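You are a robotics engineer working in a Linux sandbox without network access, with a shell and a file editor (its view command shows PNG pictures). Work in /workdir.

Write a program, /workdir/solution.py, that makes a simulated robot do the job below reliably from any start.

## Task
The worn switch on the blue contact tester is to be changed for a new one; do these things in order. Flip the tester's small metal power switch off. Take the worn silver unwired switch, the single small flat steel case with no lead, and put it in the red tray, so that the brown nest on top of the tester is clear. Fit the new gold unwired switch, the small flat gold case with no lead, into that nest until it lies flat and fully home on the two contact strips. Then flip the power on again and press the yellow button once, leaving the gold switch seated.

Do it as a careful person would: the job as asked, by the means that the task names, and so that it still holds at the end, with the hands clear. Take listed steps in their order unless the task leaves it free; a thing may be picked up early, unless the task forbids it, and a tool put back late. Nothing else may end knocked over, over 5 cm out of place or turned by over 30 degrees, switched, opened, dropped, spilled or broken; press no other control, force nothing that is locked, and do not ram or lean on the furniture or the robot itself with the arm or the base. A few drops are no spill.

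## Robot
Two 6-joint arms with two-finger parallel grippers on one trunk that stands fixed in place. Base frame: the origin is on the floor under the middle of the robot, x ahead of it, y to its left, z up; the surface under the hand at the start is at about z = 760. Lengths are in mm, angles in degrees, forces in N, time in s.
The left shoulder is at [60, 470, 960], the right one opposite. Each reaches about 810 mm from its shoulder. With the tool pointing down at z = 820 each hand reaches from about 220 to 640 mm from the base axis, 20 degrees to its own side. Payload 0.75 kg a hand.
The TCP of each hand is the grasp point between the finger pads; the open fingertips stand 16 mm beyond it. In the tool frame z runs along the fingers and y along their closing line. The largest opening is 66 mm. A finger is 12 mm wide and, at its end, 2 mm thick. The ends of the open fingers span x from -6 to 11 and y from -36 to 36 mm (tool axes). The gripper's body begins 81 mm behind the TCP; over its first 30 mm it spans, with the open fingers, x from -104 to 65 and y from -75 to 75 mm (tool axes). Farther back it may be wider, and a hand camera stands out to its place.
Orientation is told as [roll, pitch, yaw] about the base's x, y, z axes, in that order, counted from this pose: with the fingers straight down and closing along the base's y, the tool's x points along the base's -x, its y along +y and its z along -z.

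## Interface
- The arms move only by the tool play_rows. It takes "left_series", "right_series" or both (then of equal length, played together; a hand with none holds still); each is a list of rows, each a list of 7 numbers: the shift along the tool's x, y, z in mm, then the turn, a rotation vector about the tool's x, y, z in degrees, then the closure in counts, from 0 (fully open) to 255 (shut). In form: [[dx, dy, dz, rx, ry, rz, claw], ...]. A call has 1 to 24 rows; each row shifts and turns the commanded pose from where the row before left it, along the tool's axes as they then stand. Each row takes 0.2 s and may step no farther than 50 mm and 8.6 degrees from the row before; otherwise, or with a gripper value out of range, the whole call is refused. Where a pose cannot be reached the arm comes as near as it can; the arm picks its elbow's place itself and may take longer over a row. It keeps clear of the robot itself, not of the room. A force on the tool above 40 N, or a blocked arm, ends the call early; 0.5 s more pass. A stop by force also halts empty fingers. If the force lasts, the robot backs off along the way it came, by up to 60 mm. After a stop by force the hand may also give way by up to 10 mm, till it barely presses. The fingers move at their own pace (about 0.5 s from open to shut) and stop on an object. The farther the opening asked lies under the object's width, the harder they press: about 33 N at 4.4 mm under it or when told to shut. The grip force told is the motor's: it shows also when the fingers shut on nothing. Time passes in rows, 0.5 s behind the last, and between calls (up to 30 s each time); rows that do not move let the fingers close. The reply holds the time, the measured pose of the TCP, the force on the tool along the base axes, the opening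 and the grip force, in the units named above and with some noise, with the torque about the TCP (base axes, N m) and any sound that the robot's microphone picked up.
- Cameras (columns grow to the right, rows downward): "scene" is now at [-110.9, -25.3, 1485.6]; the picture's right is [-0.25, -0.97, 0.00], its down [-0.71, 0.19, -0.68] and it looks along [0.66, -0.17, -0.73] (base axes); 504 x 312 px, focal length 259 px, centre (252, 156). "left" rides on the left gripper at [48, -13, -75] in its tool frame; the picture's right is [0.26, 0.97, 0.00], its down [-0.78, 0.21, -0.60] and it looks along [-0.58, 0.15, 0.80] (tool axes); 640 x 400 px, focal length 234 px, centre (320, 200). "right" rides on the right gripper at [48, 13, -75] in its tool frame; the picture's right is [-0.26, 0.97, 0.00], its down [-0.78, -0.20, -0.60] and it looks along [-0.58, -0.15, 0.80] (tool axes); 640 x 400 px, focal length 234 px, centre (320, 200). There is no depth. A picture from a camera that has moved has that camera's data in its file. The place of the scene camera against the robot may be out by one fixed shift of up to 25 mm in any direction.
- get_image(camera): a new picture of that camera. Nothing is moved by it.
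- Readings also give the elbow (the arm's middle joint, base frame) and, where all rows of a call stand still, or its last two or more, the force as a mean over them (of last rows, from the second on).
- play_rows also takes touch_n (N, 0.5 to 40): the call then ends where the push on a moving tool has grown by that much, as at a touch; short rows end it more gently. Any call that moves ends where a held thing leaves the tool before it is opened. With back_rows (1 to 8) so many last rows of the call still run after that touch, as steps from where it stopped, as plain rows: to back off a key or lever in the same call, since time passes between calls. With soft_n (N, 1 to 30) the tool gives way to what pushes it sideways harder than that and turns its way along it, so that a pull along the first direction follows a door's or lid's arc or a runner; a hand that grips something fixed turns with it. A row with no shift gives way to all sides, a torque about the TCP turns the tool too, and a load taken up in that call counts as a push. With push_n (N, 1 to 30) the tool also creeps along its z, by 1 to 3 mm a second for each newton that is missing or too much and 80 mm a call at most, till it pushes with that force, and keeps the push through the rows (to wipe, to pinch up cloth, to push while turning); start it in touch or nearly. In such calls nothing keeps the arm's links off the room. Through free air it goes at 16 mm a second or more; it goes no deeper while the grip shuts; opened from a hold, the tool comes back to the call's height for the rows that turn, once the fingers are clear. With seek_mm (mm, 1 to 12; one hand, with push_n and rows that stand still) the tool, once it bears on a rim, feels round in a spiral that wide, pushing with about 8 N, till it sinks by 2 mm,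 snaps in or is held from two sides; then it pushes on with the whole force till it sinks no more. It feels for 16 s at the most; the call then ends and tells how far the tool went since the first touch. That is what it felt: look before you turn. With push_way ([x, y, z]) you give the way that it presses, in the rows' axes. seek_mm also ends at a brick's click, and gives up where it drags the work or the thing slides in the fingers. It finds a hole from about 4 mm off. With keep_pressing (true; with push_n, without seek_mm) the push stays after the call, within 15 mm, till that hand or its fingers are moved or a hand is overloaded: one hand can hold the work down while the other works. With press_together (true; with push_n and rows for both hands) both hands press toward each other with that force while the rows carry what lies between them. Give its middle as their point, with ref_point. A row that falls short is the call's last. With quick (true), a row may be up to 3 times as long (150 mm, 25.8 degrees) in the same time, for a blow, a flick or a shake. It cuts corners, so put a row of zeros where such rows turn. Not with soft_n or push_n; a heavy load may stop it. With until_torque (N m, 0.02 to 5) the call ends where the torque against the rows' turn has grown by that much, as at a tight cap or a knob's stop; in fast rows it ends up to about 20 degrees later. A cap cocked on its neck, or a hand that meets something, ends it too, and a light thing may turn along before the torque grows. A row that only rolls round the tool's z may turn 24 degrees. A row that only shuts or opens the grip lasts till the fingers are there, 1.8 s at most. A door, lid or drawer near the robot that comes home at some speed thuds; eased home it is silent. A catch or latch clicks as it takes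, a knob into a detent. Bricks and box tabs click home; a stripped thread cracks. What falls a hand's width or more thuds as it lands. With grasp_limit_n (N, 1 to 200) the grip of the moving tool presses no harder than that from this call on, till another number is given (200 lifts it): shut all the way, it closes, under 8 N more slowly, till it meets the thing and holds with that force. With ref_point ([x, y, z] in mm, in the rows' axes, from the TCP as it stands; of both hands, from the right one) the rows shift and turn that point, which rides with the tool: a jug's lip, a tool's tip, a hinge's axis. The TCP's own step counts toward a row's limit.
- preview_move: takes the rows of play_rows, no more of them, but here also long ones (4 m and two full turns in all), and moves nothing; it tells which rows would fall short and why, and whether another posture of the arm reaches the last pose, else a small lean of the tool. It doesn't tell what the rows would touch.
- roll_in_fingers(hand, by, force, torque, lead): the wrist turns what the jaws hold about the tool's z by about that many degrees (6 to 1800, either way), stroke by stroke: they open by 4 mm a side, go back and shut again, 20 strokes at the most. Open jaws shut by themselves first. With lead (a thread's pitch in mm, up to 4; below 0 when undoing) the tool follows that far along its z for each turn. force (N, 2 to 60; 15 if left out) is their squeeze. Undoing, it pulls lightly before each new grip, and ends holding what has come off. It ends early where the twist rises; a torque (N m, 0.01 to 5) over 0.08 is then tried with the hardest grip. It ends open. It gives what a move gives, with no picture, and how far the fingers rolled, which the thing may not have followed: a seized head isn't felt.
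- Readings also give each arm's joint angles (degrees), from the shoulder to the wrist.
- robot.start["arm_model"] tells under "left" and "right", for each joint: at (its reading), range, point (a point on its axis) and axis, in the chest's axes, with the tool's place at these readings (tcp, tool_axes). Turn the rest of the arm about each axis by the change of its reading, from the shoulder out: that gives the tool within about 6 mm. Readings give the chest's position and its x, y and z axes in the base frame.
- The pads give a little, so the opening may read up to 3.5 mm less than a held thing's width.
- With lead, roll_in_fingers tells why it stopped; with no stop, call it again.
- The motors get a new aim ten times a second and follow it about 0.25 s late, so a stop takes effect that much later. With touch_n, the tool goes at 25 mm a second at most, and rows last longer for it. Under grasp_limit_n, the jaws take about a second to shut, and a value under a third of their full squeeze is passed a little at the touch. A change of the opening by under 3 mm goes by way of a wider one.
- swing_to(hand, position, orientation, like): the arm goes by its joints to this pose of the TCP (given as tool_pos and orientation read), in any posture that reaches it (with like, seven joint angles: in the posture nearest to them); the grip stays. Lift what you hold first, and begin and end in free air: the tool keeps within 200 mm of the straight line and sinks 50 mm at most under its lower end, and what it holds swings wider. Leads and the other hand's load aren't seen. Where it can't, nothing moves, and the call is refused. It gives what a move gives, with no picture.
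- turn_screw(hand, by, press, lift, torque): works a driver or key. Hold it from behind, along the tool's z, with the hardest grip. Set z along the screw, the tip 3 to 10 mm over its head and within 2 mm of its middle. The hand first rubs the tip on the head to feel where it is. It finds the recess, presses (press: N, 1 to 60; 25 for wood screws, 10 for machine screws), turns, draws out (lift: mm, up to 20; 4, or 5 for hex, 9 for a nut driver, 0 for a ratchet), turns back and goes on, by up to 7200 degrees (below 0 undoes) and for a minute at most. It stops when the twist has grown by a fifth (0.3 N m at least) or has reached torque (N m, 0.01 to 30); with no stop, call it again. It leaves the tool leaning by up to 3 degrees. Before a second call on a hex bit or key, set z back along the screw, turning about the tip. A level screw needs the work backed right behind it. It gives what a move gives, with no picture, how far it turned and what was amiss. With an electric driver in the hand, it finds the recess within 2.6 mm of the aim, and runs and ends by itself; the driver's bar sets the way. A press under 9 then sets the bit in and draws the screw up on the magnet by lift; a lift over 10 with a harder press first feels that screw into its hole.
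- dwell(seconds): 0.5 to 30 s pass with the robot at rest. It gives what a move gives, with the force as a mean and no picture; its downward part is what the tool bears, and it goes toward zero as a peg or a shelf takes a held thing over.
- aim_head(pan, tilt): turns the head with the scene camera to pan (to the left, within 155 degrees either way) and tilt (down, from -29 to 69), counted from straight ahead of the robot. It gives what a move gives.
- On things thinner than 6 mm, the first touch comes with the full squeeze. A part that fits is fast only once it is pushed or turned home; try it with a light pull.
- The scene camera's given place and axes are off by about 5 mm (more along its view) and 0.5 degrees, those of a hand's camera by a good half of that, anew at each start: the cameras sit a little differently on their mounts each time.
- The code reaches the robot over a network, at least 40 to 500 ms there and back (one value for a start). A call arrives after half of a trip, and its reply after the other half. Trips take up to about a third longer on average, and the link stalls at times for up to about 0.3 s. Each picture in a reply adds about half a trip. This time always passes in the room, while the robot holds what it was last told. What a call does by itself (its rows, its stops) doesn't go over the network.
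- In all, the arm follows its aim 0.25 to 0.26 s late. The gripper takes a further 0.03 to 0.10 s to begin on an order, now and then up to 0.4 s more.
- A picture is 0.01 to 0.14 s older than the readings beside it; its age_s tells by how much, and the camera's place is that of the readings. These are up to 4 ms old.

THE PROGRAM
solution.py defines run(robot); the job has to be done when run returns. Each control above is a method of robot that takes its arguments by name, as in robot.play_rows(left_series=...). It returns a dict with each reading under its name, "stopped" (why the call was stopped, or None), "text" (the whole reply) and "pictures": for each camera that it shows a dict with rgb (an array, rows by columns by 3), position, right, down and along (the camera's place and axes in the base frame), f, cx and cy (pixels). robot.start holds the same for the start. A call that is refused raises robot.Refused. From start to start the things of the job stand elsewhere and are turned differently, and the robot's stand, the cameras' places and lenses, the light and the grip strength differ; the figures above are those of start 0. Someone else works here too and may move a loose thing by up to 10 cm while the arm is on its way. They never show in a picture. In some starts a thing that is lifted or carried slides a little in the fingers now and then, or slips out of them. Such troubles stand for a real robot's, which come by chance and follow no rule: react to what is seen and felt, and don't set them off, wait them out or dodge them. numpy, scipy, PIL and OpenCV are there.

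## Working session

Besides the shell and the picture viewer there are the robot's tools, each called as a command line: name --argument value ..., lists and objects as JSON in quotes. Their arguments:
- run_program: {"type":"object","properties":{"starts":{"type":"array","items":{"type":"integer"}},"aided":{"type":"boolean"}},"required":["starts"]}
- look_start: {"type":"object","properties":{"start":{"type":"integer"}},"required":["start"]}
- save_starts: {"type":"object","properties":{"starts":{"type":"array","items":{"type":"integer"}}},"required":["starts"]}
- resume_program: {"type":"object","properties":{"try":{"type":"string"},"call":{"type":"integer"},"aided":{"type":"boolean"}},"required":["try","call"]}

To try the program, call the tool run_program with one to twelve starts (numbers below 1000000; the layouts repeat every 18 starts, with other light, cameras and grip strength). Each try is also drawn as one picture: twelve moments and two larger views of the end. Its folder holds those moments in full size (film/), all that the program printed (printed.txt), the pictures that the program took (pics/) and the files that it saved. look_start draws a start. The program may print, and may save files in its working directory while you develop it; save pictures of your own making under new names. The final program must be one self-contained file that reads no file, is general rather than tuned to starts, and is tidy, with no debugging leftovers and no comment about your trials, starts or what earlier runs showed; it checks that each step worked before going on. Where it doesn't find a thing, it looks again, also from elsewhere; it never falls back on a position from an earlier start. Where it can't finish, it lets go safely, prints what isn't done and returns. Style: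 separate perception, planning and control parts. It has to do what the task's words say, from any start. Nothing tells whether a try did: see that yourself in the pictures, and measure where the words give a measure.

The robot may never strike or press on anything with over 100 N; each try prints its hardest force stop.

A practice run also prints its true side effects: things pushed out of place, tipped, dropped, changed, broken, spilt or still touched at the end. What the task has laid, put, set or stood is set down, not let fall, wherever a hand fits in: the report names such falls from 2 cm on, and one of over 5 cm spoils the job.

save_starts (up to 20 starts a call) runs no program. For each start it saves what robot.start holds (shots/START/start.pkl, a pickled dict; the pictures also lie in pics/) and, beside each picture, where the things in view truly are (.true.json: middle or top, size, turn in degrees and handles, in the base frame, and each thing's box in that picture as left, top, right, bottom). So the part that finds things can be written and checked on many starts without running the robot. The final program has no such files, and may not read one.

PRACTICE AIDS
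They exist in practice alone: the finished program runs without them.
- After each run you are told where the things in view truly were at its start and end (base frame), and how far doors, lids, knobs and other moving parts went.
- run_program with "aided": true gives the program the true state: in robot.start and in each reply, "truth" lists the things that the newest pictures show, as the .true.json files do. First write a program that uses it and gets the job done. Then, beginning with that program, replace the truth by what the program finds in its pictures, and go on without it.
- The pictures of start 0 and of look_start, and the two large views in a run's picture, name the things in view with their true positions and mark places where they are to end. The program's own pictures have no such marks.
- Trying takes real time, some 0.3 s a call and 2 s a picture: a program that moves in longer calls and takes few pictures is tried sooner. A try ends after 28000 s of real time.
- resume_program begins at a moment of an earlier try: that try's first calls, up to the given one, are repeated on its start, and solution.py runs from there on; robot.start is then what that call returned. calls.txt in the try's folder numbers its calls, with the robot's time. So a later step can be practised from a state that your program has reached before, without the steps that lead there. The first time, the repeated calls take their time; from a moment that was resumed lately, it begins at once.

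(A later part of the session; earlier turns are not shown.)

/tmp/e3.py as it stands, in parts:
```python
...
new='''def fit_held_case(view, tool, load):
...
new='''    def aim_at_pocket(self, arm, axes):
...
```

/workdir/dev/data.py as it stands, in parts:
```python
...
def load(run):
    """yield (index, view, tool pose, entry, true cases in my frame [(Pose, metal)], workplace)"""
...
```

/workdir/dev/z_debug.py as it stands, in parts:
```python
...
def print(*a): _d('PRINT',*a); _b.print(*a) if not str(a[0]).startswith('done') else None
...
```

```bash
cd /workdir; python3 -c "
from PIL import Image
import json
names=['055_left','057_left','060_left','065_left','074_right','078_right','080_right','085_right','087_right']
W=Image.new('RGB',(640*3,400*3))
for i,n in enumerate(names):
    W.paste(Image.open(f'runs/050_start128/pics/{n}.png'),(640*(i%3),400*(i//3)))
    j=json.load(open(f'runs/050_start128/pics/{n}.json'))
    print(n,j['position'])
W.save('/tmp/m128.png')
"
```

```text
055_left [203.1, -25.8, 956.9]
057_left [261.5, -0.0, 962.5]
060_left [204.2, -29.9, 955.2]
065_left [480.1, 232.1, 946.1]
074_right [370.0, -22.2, 955.8]
078_right [209.8, -120.2, 962.5]
080_right [209.5, -120.6, 962.6]
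085_right [202.3, -29.5, 964.7]
087_right [333.0, 17.2, 916.7]
```

View /tmp/m128.png

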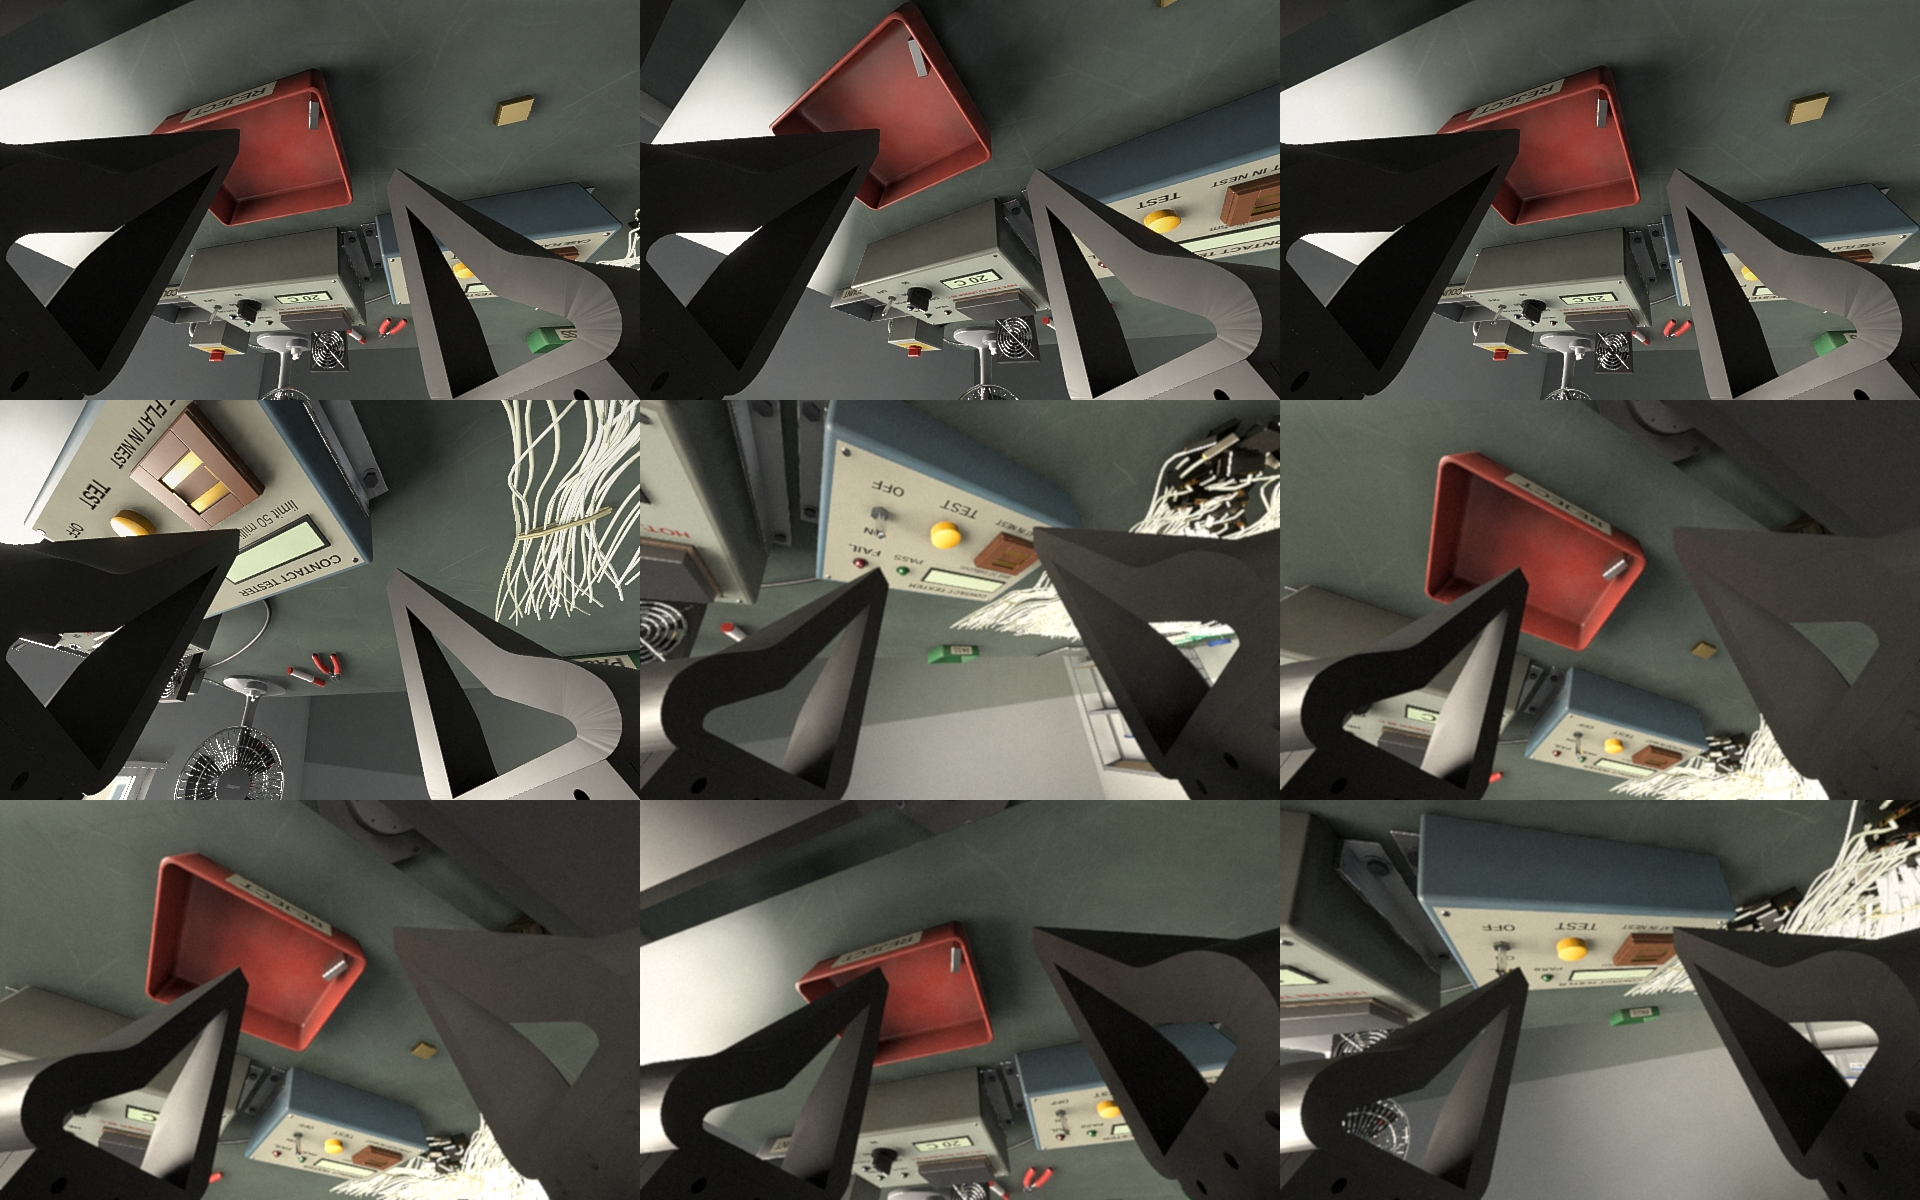

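```bash
cd /workdir; ls dev; grep -l "slipped" runs/*/printed.txt | wc -l; for f in $(grep -l "slipped" runs/0[3-5]*/printed.txt); do echo "$f: $(grep -E 'slipped|could not|stopped because' $f | cut -c1-90 | tr '\n' '|')"; done; cat dev/build.sh; cat dev/z_debug.py; cat dev/z_wall.py
```

```text
a.png
b.png
ba.py
base.py
bright.pkl
build.sh
c.png
cams.pkl
cams2.pkl
cols.npy
crop.py
crop2.py
crop3.py
data.py
ed.py
err.pkl
expA.py
expB.py
expC.py
expD.py
expE.py
expF.py
fing.py
fitm.py
held_data.py
hyp.npy
id0.pkl
id1.pkl
kin.py
last.py
left.png
lib.py
lint.py
m2.py
mlog.py
mock.py
mont.py
mount.pkl
nest_data.py
o6.txt
right.png
scene_m0.png
scene_m1.png
sight.pkl
sum.sh
summ.py
t1.py
t10.py
t11.py
t12.py
t13.py
t14.py
t15.py
t16.py
t17.py
t18.py
t19.py
t2.py
t20.py
t21.py
t22.py
t23.py
t24.py
t25.py
t26.py
t3.py
t30.py
t31.py
t32.py
t33.py
t34.py
t35.py
t36.py
t37.py
t38.py
t39.py
t4.py
t40.py
t41.py
t42.py
t43.py
t44.py
t45.py
t46.py
t47.py
t48.py
t49.py
t5.py
t50.py
t51.py
t52.py
t53.py
t54.py
t55.py
t56.py
t57.py
t58.py
t59.py
t6.py
t60.py
t61.py
t62.py
t63.py
t64.py
t65.py
t66.py
t67.py
t7.py
t70.py
t71.py
t72.py
t73.py
t74.py
t75.py
t76.py
t77.py
t8.py
t9.py
tr.sh
trays.pkl
z_debug.py
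z_drop.py
z_edge.py
z_exp1.py
z_exp2.py
z_exp3.py
z_exp4.py
z_far.py
z_wall.py
8
runs/030_start43/printed.txt: gold switch: the case slipped from the fingers; looking again|
runs/031_start51/printed.txt: silver switch: the case slipped from the fingers; looking again|stopped because the silver switch was not found; not done: put the silver switch in the re|
runs/031_start56/printed.txt: silver switch: the case slipped from the fingers; looking again|
runs/034_start66/printed.txt: silver switch: the case slipped from the fingers; looking again|stopped because the silver switch was not found; not done: put the silver switch in the re|
runs/050_start128/printed.txt: silver switch: the case slipped from the fingers; looking again|silver switch: it fell into place and could not be set down anew|
#!/bin/bash
# usage: build.sh [files to append]
cd /workdir
cat src/[a-z]*.py "$@" > solution.py
python3 -m py_compile solution.py && wc -l solution.py


# ---- dev only ----
import pickle as _pk, functools as _ft, builtins as _b
np.set_printoptions(suppress=True,linewidth=200,precision=1)
_LOG=[]; _T=[]; _S={}
def _d(*a): _T.append(' '.join(str(x) for x in a))
def print(*a): _d('PRINT',*a); _b.print(*a) if not str(a[0]).startswith('done') else None
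def _P(p): return 'None' if p is None else f'{p.p} y{p.yaw:.1f} t{p.tilt:.1f}'
def _tip(a):
    W=_S['job'].workplace
    p=a.pose.place(TIP); return f"{a.side[0]} tip{p if W is None else W.tester.local(p)} h{heading_of(a.pose):.0f} l{a.pose.tilt:.0f} w{a.opening}"
def _wrap(owner,name,after=None,before=None):
    f=owner[name] if isinstance(owner,dict) else getattr(owner,name)
    def g(*a,**k):
        if before: before(*a,**k)
        r=f(*a,**k)
        if after: after(r,*a,**k)
        return r
    owner.__setitem__(name,g) if isinstance(owner,dict) else setattr(owner,name,g)
class _Lite:
    def __init__(s,v): s.rgb,s.pose,s.focal,s.centre=v.rgb.astype(np.uint8),v.pose,v.focal,v.centre
def _look(v,a):
    _S['n']+=1
    for e in _LOG[:-3]:
        if isinstance(e['view'],View): e['view']=_Lite(e['view'])
    _LOG.append(dict(view=v,n=_S['n'],side=a.side,arm=a,tool_cam=v.pose.inverse()@a.pose,opening=a.opening,truth=_S.get('truth')))
    _d(f' look#{len(_LOG)-1}',_tip(a))
def _take(r,a,reply):
    if reply.get('stopped') or any('out of reach' in k for k in reply): _d('  STOP',reply.get('stopped'),[k for k in reply if 'reach' in k],reply[a.side+'_force'])
    snd=[(k,reply[k]) for k in reply if 'sound' in k or 'heard' in k]
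    if snd: _d('  SOUND',snd)
    _S['clock']=reply['clock']; _S['F']=reply[a.side+'_force']
def _loc(p):
    W=_S['job'].workplace; return _P(p if W is None or p is None else W.tester.inverse()@p)
def _true():
    T=_S.get('truth') or []; n=[t for t in T if t['name']=='tester nest']; c=[t for t in T if t['name']=='unwired switch']
    if not(n and c): return ''
    d=min(([*(np.array(t['centre'])-n[0]['top']-[0,0,6]),t['tilt']] for t in c),key=lambda d:np.abs(d[:2]).sum()); return f'TRUE{np.array(d)}'
_G=globals()
_wrap(Arm,'look',_look); _wrap(Arm,'take_in',_take)
_wrap(Arm,'calibrate',lambda r,a,p:_d('  fingers',a.side,a.fingertips,'mount err',(a.reading.inverse()@camera_pose(p)).p-a.mount.p))
_wrap(Arm,'correct',None,lambda a,e:_d('  correct',e.place(a.pose.p)-a.pose.p,turn_between(np.eye(3),e.R),f'doubt {a.calibration.doubt(a.joints):.0f}'))
_wrap(Arm,'correct_height',None,lambda a,e:_d(f'  correct z {e:.1f}'))
_LAG=[]
_cmd=Arm.command
def _command(a,aims,pressing=False):
    j0,a0=a.joints.copy(),a.aim.copy(); r=_cmd(a,aims,pressing)
    _LAG.append(dict(side=a.side,j0=j0,a0=a0,aims=np.array(aims),j1=a.joints.copy(),lev=a.leverage(a.joints),pressing=pressing,ok=r,holding=a.holding)); return r
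Arm.command=_command
_wrap(Arm,'move',lambda r,a,*g,**k:_d(f'   move t{_S["clock"]}',_tip(a),'miss',a.pose.p-g[-1].p,k or '',_S['F'] if k else ''))
_wrap(Arm,'nudge',lambda r,a,g:_d(f'   move nudge t{_S["clock"]}',_tip(a),'miss',a.pose.p-g.p))
_wrap(Arm,'touch_down',lambda r,a,g,d:_d('  touch',r))
_wrap(Arm,'grip',lambda r,a,o:_d('  grip',round(o),_tip(a)))
_wrap(_G,'track_tester',lambda r,v,e,d:_d('  TRACK FAIL',d) if r is None else None)
_wrap(_G,'find_tray',lambda r,*a:_d('  tray',_loc(r)))
_wrap(_G,'find_cases',lambda r,v,c,s:r and _d('  cases',round(c[2]),*[f'| {_loc(x.pose)} q{x.quality:.2f} {x.metal} {"" if x.alone else "crowded"}' for x in sorted(r,key=lambda x:-x.quality)[:2]]))
_wrap(_G,'find_cases',None,lambda v,c,s:_LOG[-1].setdefault('calls',[]).append((c,s)))
_wrap(_G,'fit_held_case',lambda r,v,t,g:_d('  held',g.p,'->',r.p,turn_between(g.R,r.R),'KEPT' if r is g else '',_loc(t@r),_true()))
_wrap(_G,'fit_nested_case',lambda r,v,t,*a:_d('  nested',_loc(r[1]),f'{r[0]:.2f}'))
_wrap(_G,'seating_margin',lambda r,v,t:_d(f'  seated room {r:.2f}',_true()))
_wrap(_G,'read_display',lambda r,*a:_d('  ink',None if r is None else f'{np.nanpercentile(r,90):.2f} seen {np.isfinite(r).mean():.2f}'))
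_wrap(_G,'same_text',lambda r,a,b:_d('  corr',np.corrcoef(a[np.isfinite(a+b)],b[np.isfinite(a+b)])[0,1]))
_wrap(_G,'plan_transfer',lambda r,*a:_d('PLAN',f'{r[0].cost:.0f}',r[0].arm and (r[0].arm.side,round(heading_of(r[0].pose)),round(r[0].pose.tilt),'skew',round(wrap(heading_of(r[0].pose)-a[2].pose.yaw,90))),r[1] and a[1].tester.local(r[1].spots[0][0]),'direct' if r[1] is None else 'handover'))
_wrap(Job,'locate',lambda r,*a:_d('FOUND',_loc(r[0].pose),f'q{r[0].quality:.2f}',r[0].metal))
for _n in('locate','lay_in_tray','lay_aside','flip_lever','press_button','pick','seat','let_go','gold_is_seated','unburden','topple'):
    _wrap(Job,_n,None,lambda *a,_n=_n,**k:_d(_n.upper(),*[x for x in a if isinstance(x,str)]))
_wrap(Job,'__init__',None,lambda j,r:_S.update(job=j,n=0))
_run=run
class _Rob:
    def __init__(s,r): s._r=r
    def __getattr__(s,n): return getattr(s._r,n)
    def get_image(s,**k):
        r=s._r.get_image(**k); _S['truth']=[t for t in r.get('truth',[]) if t['name'] in('unwired switch','tester nest','parts tray')]; return r
def run(robot):
    _S['truth0']=robot.start.get('truth')
    try: _run(_Rob(robot))
    finally:
        open('trace.txt','w').write('\n'.join(_T)+'\n')
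        W=_S['job'].workplace
        out=[dict(rgb=e['view'].rgb.astype(np.uint8),pose=(e['view'].pose.p,e['view'].pose.R),f=e['view'].focal,c=e['view'].centre,tool_cam=(e['tool_cam'].p,e['tool_cam'].R),opening=e['opening'],side=e['side'],truth=e['truth'],calls=e.get('calls',[])) for e in _LOG]
        _pk.dump(_LAG,open('lag.pkl','wb')); _pk.dump(out,open('log.pkl','wb')); _pk.dump(W and (W.tester.p,W.tester.R),open('tester.pkl','wb'))
_wrap(_G,'plan_toppling',lambda r,a,W,c:_d('PLANTOPPLE',f'{r.cost:.0f}',r.arm and (r.arm.side,round(heading_of(r.pose)),round(r.pose.tilt),W.tester.local(r.pose.place(TIP))),_loc(c)))
_wrap(_G,'find_oddments',lambda r,*a:r and _d('  odd',*[_loc(p) for p in r]))
_wrap(Job,'novelties',lambda r,j,o:_d('NOVELTIES',[np.round(p[:2]).tolist() for p in r]))
_wrap(Job,'locate',None,lambda j,m,t:_d('  leads',[np.round(j.tester.local(p)[:2]).tolist() for p in j.leads[m]]))


# ---- experiment: drop the silver case flat near the tray's walls, and recover ----
import random as _rnd
def _truths():
    T=_S.get('truth') or []
    return ' '.join(f"{np.array(t['centre'])-_S['nest']-[0,0,6]} y{t['yaw']:.0f} t{t['tilt']}" for t in T if t['name'] in('unwired switch','parts tray'))
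_wrap(Job,'look_down',lambda r,*a:r and _d('  true',_truths()))
def _trayp():
    t=[t for t in _S.get('truth') or [] if t['name']=='parts tray']
    if t: _S['trayp']=np.r_[t[0]['centre'][:2],t[0]['yaw']]
    return _S.get('trayp')
_wrap(Job,'look_down',lambda r,*a:_trayp())
def _run(robot):
    _S['nest']=np.array(next(t['top'] for t in robot.start['truth'] if t['name']=='tester nest'))
    _rnd.seed(int(abs(robot.start['left_force'][0]*1000+robot.start['left_tool_pos'][0]*77))+_SEED)
    job = Job(robot); job.survey(); W=job.workplace
    globals()['print']=lambda *a:_d('PRINT',*a)
    job.discard_silver()
    for k in range(4):
        st={'dropped':False}
        def deliver(arm):
            if st['dropped']: return job.lay_in_tray(arm)
            lean=arm.load.inverse().tilt
            for _ in range(50):
                ax=_rnd.randint(0,1); o=np.array([_rnd.uniform(-1,1)*55,_rnd.uniform(-1,1)*40,0]); o[ax]=_rnd.choice([-1,1])*(TRAY_HALF[ax]-_rnd.uniform(17,26))
                p=W.tray.place(o)+46*UP; pose=stance(p,_rnd.uniform(-60,60),lean)
                if strain(arm,pose)<80: break
            job.carry(arm,pose); arm.settle(pose,2,3)
            arm.grip(50); arm.move(pose.shifted(40*UP)); arm.grip(0); st['dropped']=True; st['t']=len(_T); st['n']=len(_LOG); st['tr']=_trayp(); _d('DROP',o,lean)
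            raise Mishap('dropped')
        try: job.bring('silver',W.tray_site,deliver,lambda arm,case: st['dropped'] and job.silver_is_in_tray(arm,case)); ok='ok'
        except Trouble as e: ok=f'TROUBLE {e}'
        tail=_T[st.get('t',0):]
        line=f"{ok} looks {st.get('n')}-{len(_LOG)} tray{_trayp()-st.get('tr',0)} "+' '.join((l.split()[1] if l.startswith('PLAN ') else l.split()[0][:5])+('(edge)' if 'on edge' in l else '') for l in tail if l.startswith(('TOPPLE','PLAN ','LAY','PRINT')))
        _d('RESULT',line); _b.print(line)
        if ok!='ok' or 'anew' in ' '.join(tail): break
    job.withdraw()
_SEED=0
```

```bash
cd /workdir; cat src/b_perception.py
```

```text
# ======================================================================================
# Perception
# ======================================================================================

Outline = namedtuple("Outline", "points tangents tints parts sides")
Fit = namedtuple("Fit", "pose outline seen matched")
Sighting = namedtuple("Sighting", "pose quality metal alone")
ON_EDGE = "on edge"  # stands for the metal of a case whose face is not in view

# Takes log(R, G, B) to brightness and two colour differences of like weight.
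OPPONENT = np.array([[0.33, 0.33, 0.33], [1.3, -1.3, 0.0], [0.5, 0.5, -1.0]], np.float32).T


def camera_pose(picture):
    axes = np.column_stack([picture["right"], picture["down"], picture["along"]])
    return Pose(picture["position"], Rotation.from_matrix(axes).as_matrix())


class View:
    """A picture, the camera's pose as best known, and which pixels the fingers leave clear."""

    def __init__(self, picture, pose):
        self.rgb = np.asarray(picture["rgb"], np.float32)
        self.log = np.log(self.rgb + 12)
        fine, coarse = (cv2.GaussianBlur(self.log, (0, 0), sigma) for sigma in (0.7, 2.5))
        self.detail = (fine - coarse) @ OPPONENT
        self.pose = pose
        self.focal = picture["f"]
        self.centre = np.array([picture["cx"], picture["cy"]]) - 0.5
        self.clear = np.zeros(self.rgb.shape[:2], np.uint8)
        self.clear[3:-3, 3:-3] = 1

    def hide(self, solids):
        for corners in solids:
            hull = cv2.convexHull(np.rint(self.project(corners)).astype(np.int32))
            cv2.fillConvexPoly(self.clear, hull, 0)
            cv2.polylines(self.clear, [hull], True, 0, 5)

    def project(self, points):
        local = self.pose.local(points)
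        return local[..., :2] * self.focal / np.maximum(local[..., 2:], 5.0) + self.centre

    def sight_line(self, point):
        """The step along the line of sight through a point that rises by 1 mm."""
        return (self.pose.p - point) / (self.pose.p - point)[2]

    def pixels_per_mm(self, point):
        return self.focal / max(self.pose.local(point)[2], 30.0)

    def pick(self, image, pixels):
        """Nearest-pixel values; places outside the picture read its border."""
        cols = np.clip(pixels[..., 0] + 0.5, 0, image.shape[1] - 1).astype(np.intp)
        rows = np.clip(pixels[..., 1] + 0.5, 0, image.shape[0] - 1).astype(np.intp)
        return image[rows, cols]

    def sees(self, pixels):
        return self.pick(self.clear, pixels) > 0

    def sample(self, image, pixels):
        """Interpolated values at a two-dimensional array of pixels."""
        return cv2.remap(image, pixels.astype(np.float32), None, cv2.INTER_LINEAR,
                         borderMode=cv2.BORDER_REPLICATE)

    def values(self, image, points):
        """The image's values at those of the points that are in sight."""
        pixels = self.project(points)
        return self.pick(image, pixels[self.sees(pixels)])


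def trace_outline(view, pose, parts, spacing):
    """Points along the parts' silhouettes, in the model's frame, about spacing pixels apart."""
    pieces = []
    for number, part in enumerate(parts):
        pixels = view.project(pose.place(part.corners))
        hull = cv2.convexHull(pixels.astype(np.float32), returnPoints=False)[:, 0]
        for a, b in zip(hull, np.roll(hull, -1)):
            count = int(np.clip(length(pixels[b] - pixels[a]) / spacing, 1, 60))
            edge = part.corners[b] - part.corners[a]
            steps = (np.arange(count)[:, None] + 0.5) / count
            pieces.append((part.corners[a] + steps * edge, np.tile(edge / length(edge), (count, 1)),
                           np.tile(part.tint, (count, 1)), np.full(count, number),
                           np.full(count, len(pieces))))
    return Outline(*(np.concatenate(column) for column in zip(*pieces)))


def project_outline(view, pose, outline):
    """The outline's points in the base frame, their pixels and outward normals there."""
    points = pose.place(outline.points)
    pixels = view.project(points)
    along = view.project(points + outline.tangents @ pose.R.T) - pixels
    normals = along[:, ::-1] * [1, -1] / (length(along)[:, None] + 1e-9)
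    return points, pixels, normals


def contrast(difference, tints):
    """Strength of an inside-minus-outside difference of log colours, by each point's tint."""
    if tints.any():
        return (difference * tints).sum(-1)
    return length(difference @ OPPONENT)


def probe(view, pose, outline, offsets, slack, full=0.2):
    """Edge evidence from 0 to 1 for each offset of the model (rows) and outline point (columns).

    slack is how far (mm) an edge may lie from the outline; hidden points give NaN.
    """
    points, pixels, normals = project_outline(view, pose, outline)
    middle = np.average(points, axis=0, weights=view.sees(pixels) + 1e-3)
    gap = max(1.2, slack * view.pixels_per_mm(middle))
    image = cv2.GaussianBlur(view.log, (0, 0), 0.4 * gap)
    evidence = []
    for chunk in np.array_split(offsets, 1 + len(offsets) * len(points) // 200000):
        pixels = view.project(points + chunk[:, None])
        inner, outer = pixels - gap * normals, pixels + gap * normals
        strength = contrast(view.pick(image, inner) - view.pick(image, outer), outline.tints)
        evidence.append(np.where(view.sees(inner) & view.sees(outer),
                                 np.clip(strength / full, -0.5, 1), np.nan))
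    return np.concatenate(evidence)


def find_edges(view, pixels, normals, tints, reach):
    """Sub-pixel distance along each normal to the best edge within reach, or NaN."""
    steps = np.arange(-reach - 3, reach + 3.1, 0.5)
    probes = pixels[:, None] + steps[:, None] * normals[:, None]
    slope = gaussian_filter1d(view.sample(view.log, probes), 1.8, axis=1, order=1)
    strength = contrast(-slope, tints[:, None]) * view.sees(probes)
    peaks = (strength == maximum_filter(strength, (1, 3))) & (abs(steps) <= reach)
    best = np.clip((peaks * strength / (1 + (steps / reach) ** 2)).argmax(1), 6, len(steps) - 7)
    rows = np.arange(len(pixels))

    # The edge's middle is taken on the plain colours, as logarithms pull it to the dark side.
    colours = view.sample(view.rgb, probes)
    jump = colours[rows, best + 3] - colours[rows, best - 3]
    rise = gaussian_filter1d((colours * jump[:, None]).sum(-1), 1.0, axis=1, order=1)
    window = best[:, None] + np.arange(-3, 4)
    weights = np.maximum(rise[rows[:, None], window], 0) ** 2 + 1e-9
    distance = (weights * steps[window]).sum(1) / weights.sum(1)
    found = peaks[rows, best] & (strength[rows, best] > 0.008)
    return np.where(found, distance, np.nan)


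def fit_pose(view, parts, pose, freedom, reaches, spacing=4):
    """Move a model from pose until its outline lies on the picture's edges.

    freedom is how far it may plausibly shift along (mm) and turn about (degrees) the base's
    x, y and z; reaches are the shrinking widths (pixels) of the search for edges.
    """
    start, change = pose, np.zeros(6)
    stiffness = np.diag(1 / np.maximum(freedom, 1e-3) ** 2)
    for reach in reaches:
        outline = trace_outline(view, pose, parts, spacing)
        _, pixels, normals = project_outline(view, pose, outline)
        distance = find_edges(view, pixels, normals, outline.tints, reach)
        found = np.isfinite(distance)
        edges = pixels + np.nan_to_num(distance)[:, None] * normals
        for scale in reach * np.array([0.6, 0.4, 0.25, 0.2, 0.2]):
            points = pose.place(outline.points)
            here = view.project(points)
            miss = ((edges - here) * normals).sum(1)
            gain = np.column_stack([((view.project(points + 0.1 * axis) - here) * normals).sum(1)
                                    for axis in np.eye(3)]) / 0.1
            jacobian = np.hstack([gain, np.radians(np.cross(points - pose.p, gain))])
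            weighted = jacobian.T * (found / (1 + (miss / scale) ** 2) ** 2)
            change += np.linalg.solve(weighted @ jacobian + stiffness,
                                      weighted @ miss - stiffness @ change)
            pose = start.displaced(change)
    return Fit(pose, outline, view.sees(pixels), found & (abs(miss) < 0.5 * reach))


def distinct_best(scores, places, count, apart):
    """Indices of up to count top scores whose places lie apart from one another."""
    scores, chosen = np.array(scores, float), []
    while len(chosen) < count and np.isfinite(scores).any():
        chosen.append(int(np.nanargmax(scores)))
        scores[length(places - places[chosen[-1]]) < apart] = np.nan
    return chosen


def plan_view(view, height, pitch):
    """The bench as seen from above at this height: places, log colours and what is in sight."""
    xs, ys = np.arange(150, 800, pitch), np.arange(-550, 550, pitch)
    places = np.stack(np.meshgrid(xs, ys, [height], indexing="ij"), -1)[:, :, 0]
    pixels = view.project(places)
    return places, view.sample(view.log, pixels), view.sees(pixels)


def summits(places, relief, least):
    """The places of a relief's peaks that rise above least, highest first."""
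    peaks = (relief == maximum_filter(relief, 7)) & (relief > least)
    return places[peaks][np.argsort(-relief[peaks])]


def find_spots(view, height, tint, size, count):
    """Places at this height where a patch of about this size stands out in this tint."""
    places, colours, seen = plan_view(view, height, size / 8)
    value = colours @ np.float32(tint)
    relief = cv2.GaussianBlur(value, (0, 0), 2.0) - cv2.GaussianBlur(value, (0, 0), 7.0)
    return summits(places, relief * seen, 0.02)[:count]


def find_novelties(before, after):
    """Places on the bench where a view shows detail that an earlier one from there does not."""
    places, _, _ = plan_view(before, BENCH_Z + 4, 4.0)
    old, new = (cv2.GaussianBlur(length(view.sample(view.detail, before.project(places))),
                                 (0, 0), 2.5) for view in (before, after))
    return summits(places, new - 1.5 * maximum_filter(old, 3), 0.012)


# ---- the fingers ---------------------------------------------------------------------

def fit_fingers(view, tool, opening):
    """Where the open fingers are in a view whose camera was placed by the nominal mount.

    Returns their pose and the share of their outline that lies on edges.
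    """
    parts = [Part(corners, PLAIN) for corners in both_fingers(FINGER_END, opening)]
    outline = trace_outline(view, tool, parts, 4)
    outline = Outline(*(column[outline.points[:, 2] > -9.4] for column in outline))
    offsets = lattice((10, 10, 10), 1.0) @ tool.R.T
    evidence = probe(view, tool, outline, offsets, 0.7, full=0.4)
    scores = np.nanmean(evidence, 1) - 0.0005 * length(offsets) ** 2
    best = None
    for index in distinct_best(scores, offsets, 6, 3.0):
        fit = fit_pose(view, parts, tool.shifted(offsets[index]), [3, 3, 3, 0.4, 0.4, 0.4],
                       (6, 4, 3, 2, 2), spacing=3)
        real = fit.outline.points[:, 2] > -9.4
        shares = [fit.matched[real & (fit.outline.sides == side)].mean()
                  for side in np.unique(fit.outline.sides[real])]
        if best is None or np.mean(shares) > best[1]:
            best = fit.pose, np.mean(shares)
    return best


# ---- the tester ----------------------------------------------------------------------

def part_scores(evidence, outline):
    """Mean evidence of each part, with hidden points counting as none."""
    return np.stack([np.nan_to_num(evidence[:, outline.parts == part]).mean(1)
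                     for part in np.unique(outline.parts)], 1)


def search_tester(view):
    """Rough poses of the tester in a view, from its button or its nest; likeliest first."""
    offsets = lattice((6, 6, 0), 3.0)
    level = BENCH_Z + RIM_HEIGHT - 4
    seeds = [(spot, BUTTON_TOP * [1, 1, 0]) for spot in find_spots(view, level, WARM, 24, 8)]
    seeds += [(spot, np.zeros(3)) for spot in find_spots(view, level, RED, 50, 5)]
    scores, poses = [], []
    for spot, feature in seeds:
        for yaw in range(-90, 91, 6):
            pose = Pose.level(spot + 4 * UP - turn(UP * yaw) @ feature, yaw)
            outline = trace_outline(view, pose, TESTER_PARTS, 3)
            panel, _, nest, knob = part_scores(probe(view, pose, outline, offsets, 4.0), outline).T
            score = np.minimum(nest, knob) + np.minimum(2 * panel, nest)
            scores.append(score.max())
            poses.append(pose.shifted(offsets[score.argmax()]))
    best = distinct_best(scores, np.array([pose.p for pose in poses]), 3, 60.0)
    return [fit_pose(view, TESTER_PARTS, poses[index], [8, 8, 0, 0, 0, 5], (3, 2, 2), 2).pose
            for index in best if scores[index] > 0.6]


def merit(fit):
    return fit.matched.sum() - 0.4 * fit.seen.sum()


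def fit_tester(view, model, expected, doubt):
    """The best fit of a model of the tester within doubt (mm) of its expected pose."""
    def refine(pose, reaches):
        return fit_pose(view, model, pose, [doubt / 2] * 3 + [doubt / 8] * 3, reaches)

    step = max(2.5, doubt / 9)
    outline = trace_outline(view, expected, model, 9)
    offsets = lattice((doubt, doubt, doubt * 0.6), step)
    scores = part_scores(probe(view, expected, outline, offsets, step) - 0.3, outline).sum(1)
    fits = [refine(expected.shifted(offsets[index]), (10, 7, 4, 2.5, 2))
            for index in distinct_best(scores, offsets, 5, 2 * step)]
    fits += [refine(expected, (30, 22, 15, 10, 7, 4, 2.5, 2)[first:]) for first in (0, 4)]
    return refine(max(fits, key=merit).pose, (5, 3, 2, 2))


def track_tester(view, expected, doubt):
    """The tester's exact pose in a hand's view, within doubt (mm) of expected, or None."""
    best = fit_tester(view, TESTER_PARTS, expected, doubt)
    panel = view.values(view.rgb, expected.place(TESTER_MIDDLE + lattice((50, 70, 0), 5.0)))
    if panel.size and np.median(panel) > 235 and best.matched.sum() < 0.8 * best.seen.sum():
        best = max(best, fit_tester(view, WASHED_OUT_TESTER_PARTS, expected, doubt), key=merit)
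    sides = np.bincount(best.outline.sides, best.matched)
    parts = np.bincount(best.outline.parts, best.matched)
    sound = (best.matched.sum() >= max(40, 0.6 * best.seen.sum())
             and (sides >= 3).sum() >= 4 and (parts >= 6).sum() >= 2)
    return best.pose if sound else None


def read_display(view, tester):
    """The display's inkiness from 0 to 1 on a grid, NaN where hidden; None if mostly hidden."""
    pixels = view.project(tester.place(DISPLAY_MIDDLE + lattice((6, 42, 0), 1.0)))
    seen = view.sees(pixels)
    if seen.mean() < 0.6:
        return None
    brightness = view.sample(view.rgb, pixels[None])[0].mean(-1)
    return np.where(seen, 1 - brightness / np.percentile(brightness[seen], 90), np.nan)


def shows_text(ink):
    return np.nanpercentile(ink, 90) > 0.13


def same_text(ink, other):
    both = np.isfinite(ink + other)
    return np.corrcoef(ink[both], other[both])[0, 1] > 0.55


# ---- the tray and the clutter ----------------------------------------------------------

def turned_grids(centre, span, pitch, step):
    """Square grids of places round centre, turned step by step through half a circle."""
    grid = square_grid(span, pitch)
    return [(yaw, Pose.level(centre, yaw).place(grid)) for yaw in range(0, 180, step)]


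def tray_votes(view, places):
    """For points of a view, 1 where they are red like the tray, -1 where not, 0 where hidden."""
    redness = cv2.blur(view.log @ np.float32(RED), (3, 3))
    votes = np.clip((redness - np.median(redness) - 0.2) / 0.1, -1, 1) * view.clear
    return view.pick(votes, view.project(places))


def silhouette_sums(rays, votes, steps):
    """The sum of the votes of the rays that meet the tray, for its middle at each pair of steps.

    A ray is a row of points in the tray's axes.  Those inside the tray follow one another, so
    their number less that of such pairs of neighbours is 1 for a ray that meets it.
    """
    inside = abs(rays[..., :2, None] - steps) < TRAY_HALF[:, None]
    terms = np.concatenate([inside, inside[:, 1:] & inside[:, :-1]], axis=1).astype(np.float32)
    signs = np.where(np.arange(terms.shape[1]) < inside.shape[1], 1, -1)
    weighted = terms[:, :, 0] * np.float32(np.outer(votes, signs))[..., None]
    return np.tensordot(weighted, terms[:, :, 1], ((0, 1), (0, 1)))


def find_tray(view, expected, span):
    """The red tray's pose within span of where it is expected, or None.

    Where the view leaves it open, the pose nearest to the expected one is taken.
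    """
    places = np.r_[expected.p[:2], BENCH_Z + TRAY_HEIGHT / 2] + square_grid(span + 60, 6.0)
    red = np.maximum(tray_votes(view, places), 0)
    cover = cv2.blur(red, (21, 21), borderType=cv2.BORDER_CONSTANT)
    if cover.max() < 0.3:
        return None
    middle = places[cover == cover.max()][0]
    places = middle + lattice((180, 180, 0), 6.0)
    votes = tray_votes(view, places)
    rises = np.linspace(-0.5, 0.5, 5)[:, None] * TRAY_HEIGHT
    rays = np.array([place + rises * view.sight_line(place) for place in places[votes != 0]])

    scores, poses = [], []
    for yaw in np.arange(0, 180, 6) + expected.yaw:
        axes = Pose.level(np.r_[middle[:2], BENCH_Z], yaw)
        centres = axes.place(square_grid(60, 4.0))
        score = silhouette_sums(axes.local(rays), votes[votes != 0], np.arange(-60, 61, 4.0))
        score -= 0.4 * np.minimum(length(centres - expected.p), 60)
        score -= 0.2 * abs(wrap(yaw - expected.yaw, 180))
        scores.append(score.max())
        poses.append(Pose.level(centres[score == score.max()][0], yaw))
    return poses[np.argmax(scores)] if max(scores) > 140 else None


def find_clutter(view):
    """Places on the bench that lie in a broad patch of fine detail, such as a bunch of wires."""
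    places, colours, seen = plan_view(view, BENCH_Z + 10, 4.0)
    brightness = colours.mean(-1)
    detail = cv2.blur(abs(brightness - cv2.blur(brightness, (3, 3))), (3, 3)) > 0.035
    broad = cv2.morphologyEx(np.uint8(detail & seen), cv2.MORPH_OPEN, np.ones((11, 11), np.uint8))
    return places[broad > 0]


# ---- the switch cases ------------------------------------------------------------------

def case_like_places(view, centre, span):
    """Rough poses of smooth, sharply bounded, case-sized rectangles on the level of centre."""
    scores, poses = [], []
    for yaw, places in turned_grids(centre, span + 15, 1.5, 10):
        pixels = view.project(places + CASE_SIZE[2] * UP)
        plan = view.sample(view.detail, pixels)
        rough = np.sqrt(cv2.blur((plan ** 2).sum(-1), (7, 11)))
        contrasts = []
        for axis, window, half in ((0, (11, 1), 8), (1, (1, 15), 6)):
            strips = cv2.blur(plan, window)
            steps = length(np.roll(strips, 1, axis) - np.roll(strips, -1, axis))
            contrasts += [np.roll(steps, way * half, axis) for way in (-1, 1)]
        contrasts = np.array(contrasts) / (np.array(contrasts) + 0.04 + 3 * rough)
        score = contrasts.mean(0) + contrasts.min(0)
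        in_sight = cv2.blur(view.sees(pixels) * 1.0, (9, 13)) > 0.9
        score *= in_sight & (length(places - centre) <= span)
        peaks = (score == maximum_filter(score, 7)) & (score > 0.3)
        scores += list(score[peaks])
        poses += [Pose.level(place, yaw) for place in places[peaks]]
    best = distinct_best(scores, np.array([pose.p for pose in poses]), 6, 10.0)
    return [poses[index] for index in best]


def case_evidence(view, pose, offsets):
    """How well sharp edges bear out a case at each of these offsets from pose, from 0 to 2."""
    outline = trace_outline(view, pose, CASE_PARTS, 2.5 * view.pixels_per_mm(pose.p))
    points, _, normals = project_outline(view, pose, outline)
    pixels = view.project(points + offsets[:, None])
    steps = length(view.sample(view.detail, pixels + 1.5 * normals)
                   - view.sample(view.detail, pixels - 1.5 * normals))
    faces = pose.place(lattice((9, 6, 0), 3.0) + CASE_SIZE[2] * UP) + offsets[:, None]
    rough = length(view.sample(view.detail, view.project(faces))).mean(1, keepdims=True)
    evidence = np.where(view.sees(pixels), steps / (steps + 0.1 + rough), 0.3)
    counts = np.bincount(outline.sides)
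    sides = [evidence[:, outline.sides == side].mean(1) for side in np.flatnonzero(counts >= 4)]
    return evidence.mean(1) + np.min(sides, axis=0)


def fit_case(view, pose, freedom):
    """The case model drawn onto the edges near pose, and how well it lies on them (0 to 1)."""
    scale = view.pixels_per_mm(pose.p)
    reaches = np.maximum(scale * np.array([1.6, 1.2, 1.0]), 1.6)
    fit = fit_pose(view, CASE_PARTS, pose, freedom, reaches, spacing=max(1.5, 1.2 * scale))
    return fit.pose, fit.matched.sum() / max(fit.seen.sum(), 0.6 * len(fit.seen))


def metal_of(view, case):
    """What a case's top face shows: "gold", "silver", "glare" if it is washed out, or None."""
    face = view.values(view.rgb, case.place(lattice((8, 6, 0), 2.0) + CASE_SIZE[2] * UP))
    if len(face) < 20:
        return None
    red, green, blue = np.median(face, axis=0) + 8
    redness, yellowness = np.log([red / green, green / blue])
    if redness + yellowness > 0.27:  # warm, but so are the nest and steel that mirrors the tray
        return "gold" if redness < 0.6 * yellowness + 0.03 and yellowness < 0.65 else None
    if redness > 0.24 or redness + yellowness < -0.25:
        return None
    washed_out = red - 8 > 0.95 * np.percentile(view.rgb[..., 0], 99.9)
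    return "glare" if washed_out else "silver"


def lies_alone(view, case):
    """Whether a case has plain ground around it, unlike anything in a bunch of wires."""
    around = lattice((30, 30, 0), 2.0)
    detail = view.values(view.detail, case.place(around[length(around) > 19] + 4 * UP))
    return len(detail) > 0 and np.median(length(detail)) < 0.045


def best_match(scores, guesses, offsets):
    """The top score in a table of guesses (rows) and their offsets (columns), and its pose."""
    guess, offset = np.unravel_index(np.argmax(scores), np.shape(scores))
    return np.max(scores), guesses[guess].shifted(offsets[offset])


def sight_case(view, guess):
    """A sighting of the case near guess and on its level."""
    guesses = [Pose.level(guess.p, guess.yaw + turned) for turned in (-4, 4)]
    offsets = lattice((5, 5, 0), 1.0)
    score, start = best_match([case_evidence(view, pose, offsets) for pose in guesses],
                              guesses, offsets)
    pose, share = fit_case(view, start, [3, 3, 1, 2, 2, 8])
    score = max(score, case_evidence(view, pose, lattice((0.5, 0.5, 0), 0.5)).max())
    level = Pose.level(pose.p + (guess.p - pose.p)[2] * view.sight_line(pose.p), pose.yaw)
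    return Sighting(level, score + share, metal_of(view, pose), lies_alone(view, pose))


def find_cases(view, centre, span):
    """Sightings of the cases that lie within span of centre and about on its level."""
    sightings = []
    for rough in case_like_places(view, centre, span):
        either_way = [sight_case(view, Pose.level(rough.p, rough.yaw + yaw)) for yaw in (0, 90)]
        sightings.append(max(either_way, key=lambda sighting: sighting.quality))
    return [sighting for sighting in sightings if sighting.quality > 1.45]


def find_oddments(view, centre, span):
    """Level poses, with x along their length, of lone things of about a case's size but of any
    outline, such as a case that stands on its edge.  The tray's creases do not count as edges."""
    places = centre + square_grid(span, 1.5)
    pixels = view.project(places)
    all_red = ~maximum_filter(tray_votes(view, places) < 1, 3)
    edges = (length(view.sample(view.detail, pixels)) > 0.075) & ~all_red
    busy = cv2.dilate(np.uint8(edges | ~view.sees(pixels)), np.ones((5, 5), np.uint8))
    count, labels = cv2.connectedComponents(np.pad(busy, 1, constant_values=1))
    poses = []
    for label in range(2, count):
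        points = places[edges & (labels[1:-1, 1:-1] == label)]
        if len(points) > 50:
            variances, axes = np.linalg.eigh(np.cov(points[:, :2].T))
            if 2.5 < variances[0] ** 0.5 < 9 and 6 < variances[1] ** 0.5 < 12:
                poses.append(Pose.level(points.mean(0), bearing(axes[:, 1])))
    return poses


def may_be(sighting, metal, leads):
    """Whether a sighting may be of the case of this metal, given where that is thought to lie."""
    distance = length((leads - sighting.pose.p)[:, :2]).min()
    if sighting.metal == "glare":
        return distance < 45
    if sighting.metal == "gold":
        return metal == "gold"
    # Other steel cases lie about the bench, so anything but gold is trusted only nearby.
    return sighting.metal in (metal, ON_EDGE) and distance < 170


def fit_held_case(view, tool, load):
    """The held case's pose in the tool's frame, allowing for a slide since it was last known.

    The pads hide its ends, so it is told by lines that run from pad to pad: three that should be
    edges (its top's far and near one, and the near lower one) and three on its smooth top.
    """
    up, across = load.R[:, 2], lattice((0, 5, 0), 1.0)
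    half_depth = CASE_SIZE[:2] / 2 @ abs(load.R[1, 1::-1])
    section = np.array([[1, 1], [-1, 1], [-1, 0], [-0.5, 1], [0, 1], [0.5, 1]])
    lines = section @ [np.cross([0, half_depth, 0], up), CASE_SIZE[2] * up]
    slides = lattice((7, 0, 4), 0.25)
    points = load.p + slides[:, None] + (lines[:, None] + across).reshape(-1, 3)
    pixels = view.project(tool.place(points))
    along = pixels[0, 1] - pixels[0, 0]
    gap = along[::-1] * [1.5, -1.5] / length(along)
    steps = view.sample(view.detail, pixels + gap) - view.sample(view.detail, pixels - gap)
    steps = steps.reshape(len(slides), len(lines), len(across), 3)
    edges, rough = length(steps[:, :3].mean(2)), length(steps[:, 3:]).mean((1, 2))
    scores = edges / (edges + 0.07) @ [1.3, 0.8, 0.3] - 4 * rough - abs(slides) @ [0.035, 0, 0.13]
    return load.shifted(slides[scores.argmax()])


def fit_nested_case(views, tester, rest, spans):
    """The score and pose of the case that several views of the nest bear out best, among those
    that lie within spans of rest, a pose in the tester's frame."""
    offsets = lattice((*spans, 0), 0.5) @ tester.R.T
    guesses = [tester @ rest @ Pose.level(np.zeros(3), yaw) for yaw in range(82, 99, 4)]
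    evidence = np.array([[case_evidence(view, guess, offsets) for guess in guesses]
                         for view in views])
    maps = evidence.reshape(len(views), len(guesses), round(4 * spans[0]) + 1, -1)
    scores = maximum_filter(maps, (1, 1, 2, 2)).mean(0)  # each view may be out by a step
    return best_match(scores.reshape(len(guesses), -1), guesses, offsets)


def seating_margin(views, tester):
    """By how much views of the nest favour a gold case flat on the pocket's floor over one that
    leans on a wall.  Near a wall the two look alike, so a flat case counts for less there."""
    flat, case = fit_nested_case(views, tester, Pose(POCKET_Z * UP), (3.5, 3.5))
    if flat < 0.9 or not {metal_of(view, case) for view in views} & {"gold", "glare"}:
        return -np.inf
    leaning = max(fit_nested_case(views, tester, *rest)[0] for rest in LEANING_RESTS)
    return flat - leaning - 0.03 * abs(tester.local(case.p)[:2]).max()


def room_in_pocket(case):
    """The least gap between a case, given in the tester's frame, and the pocket's walls."""
    corners = case.place(CASE_BLOCK[:4])
    return (POCKET_HALF - abs(corners[:, :2])).min()
```

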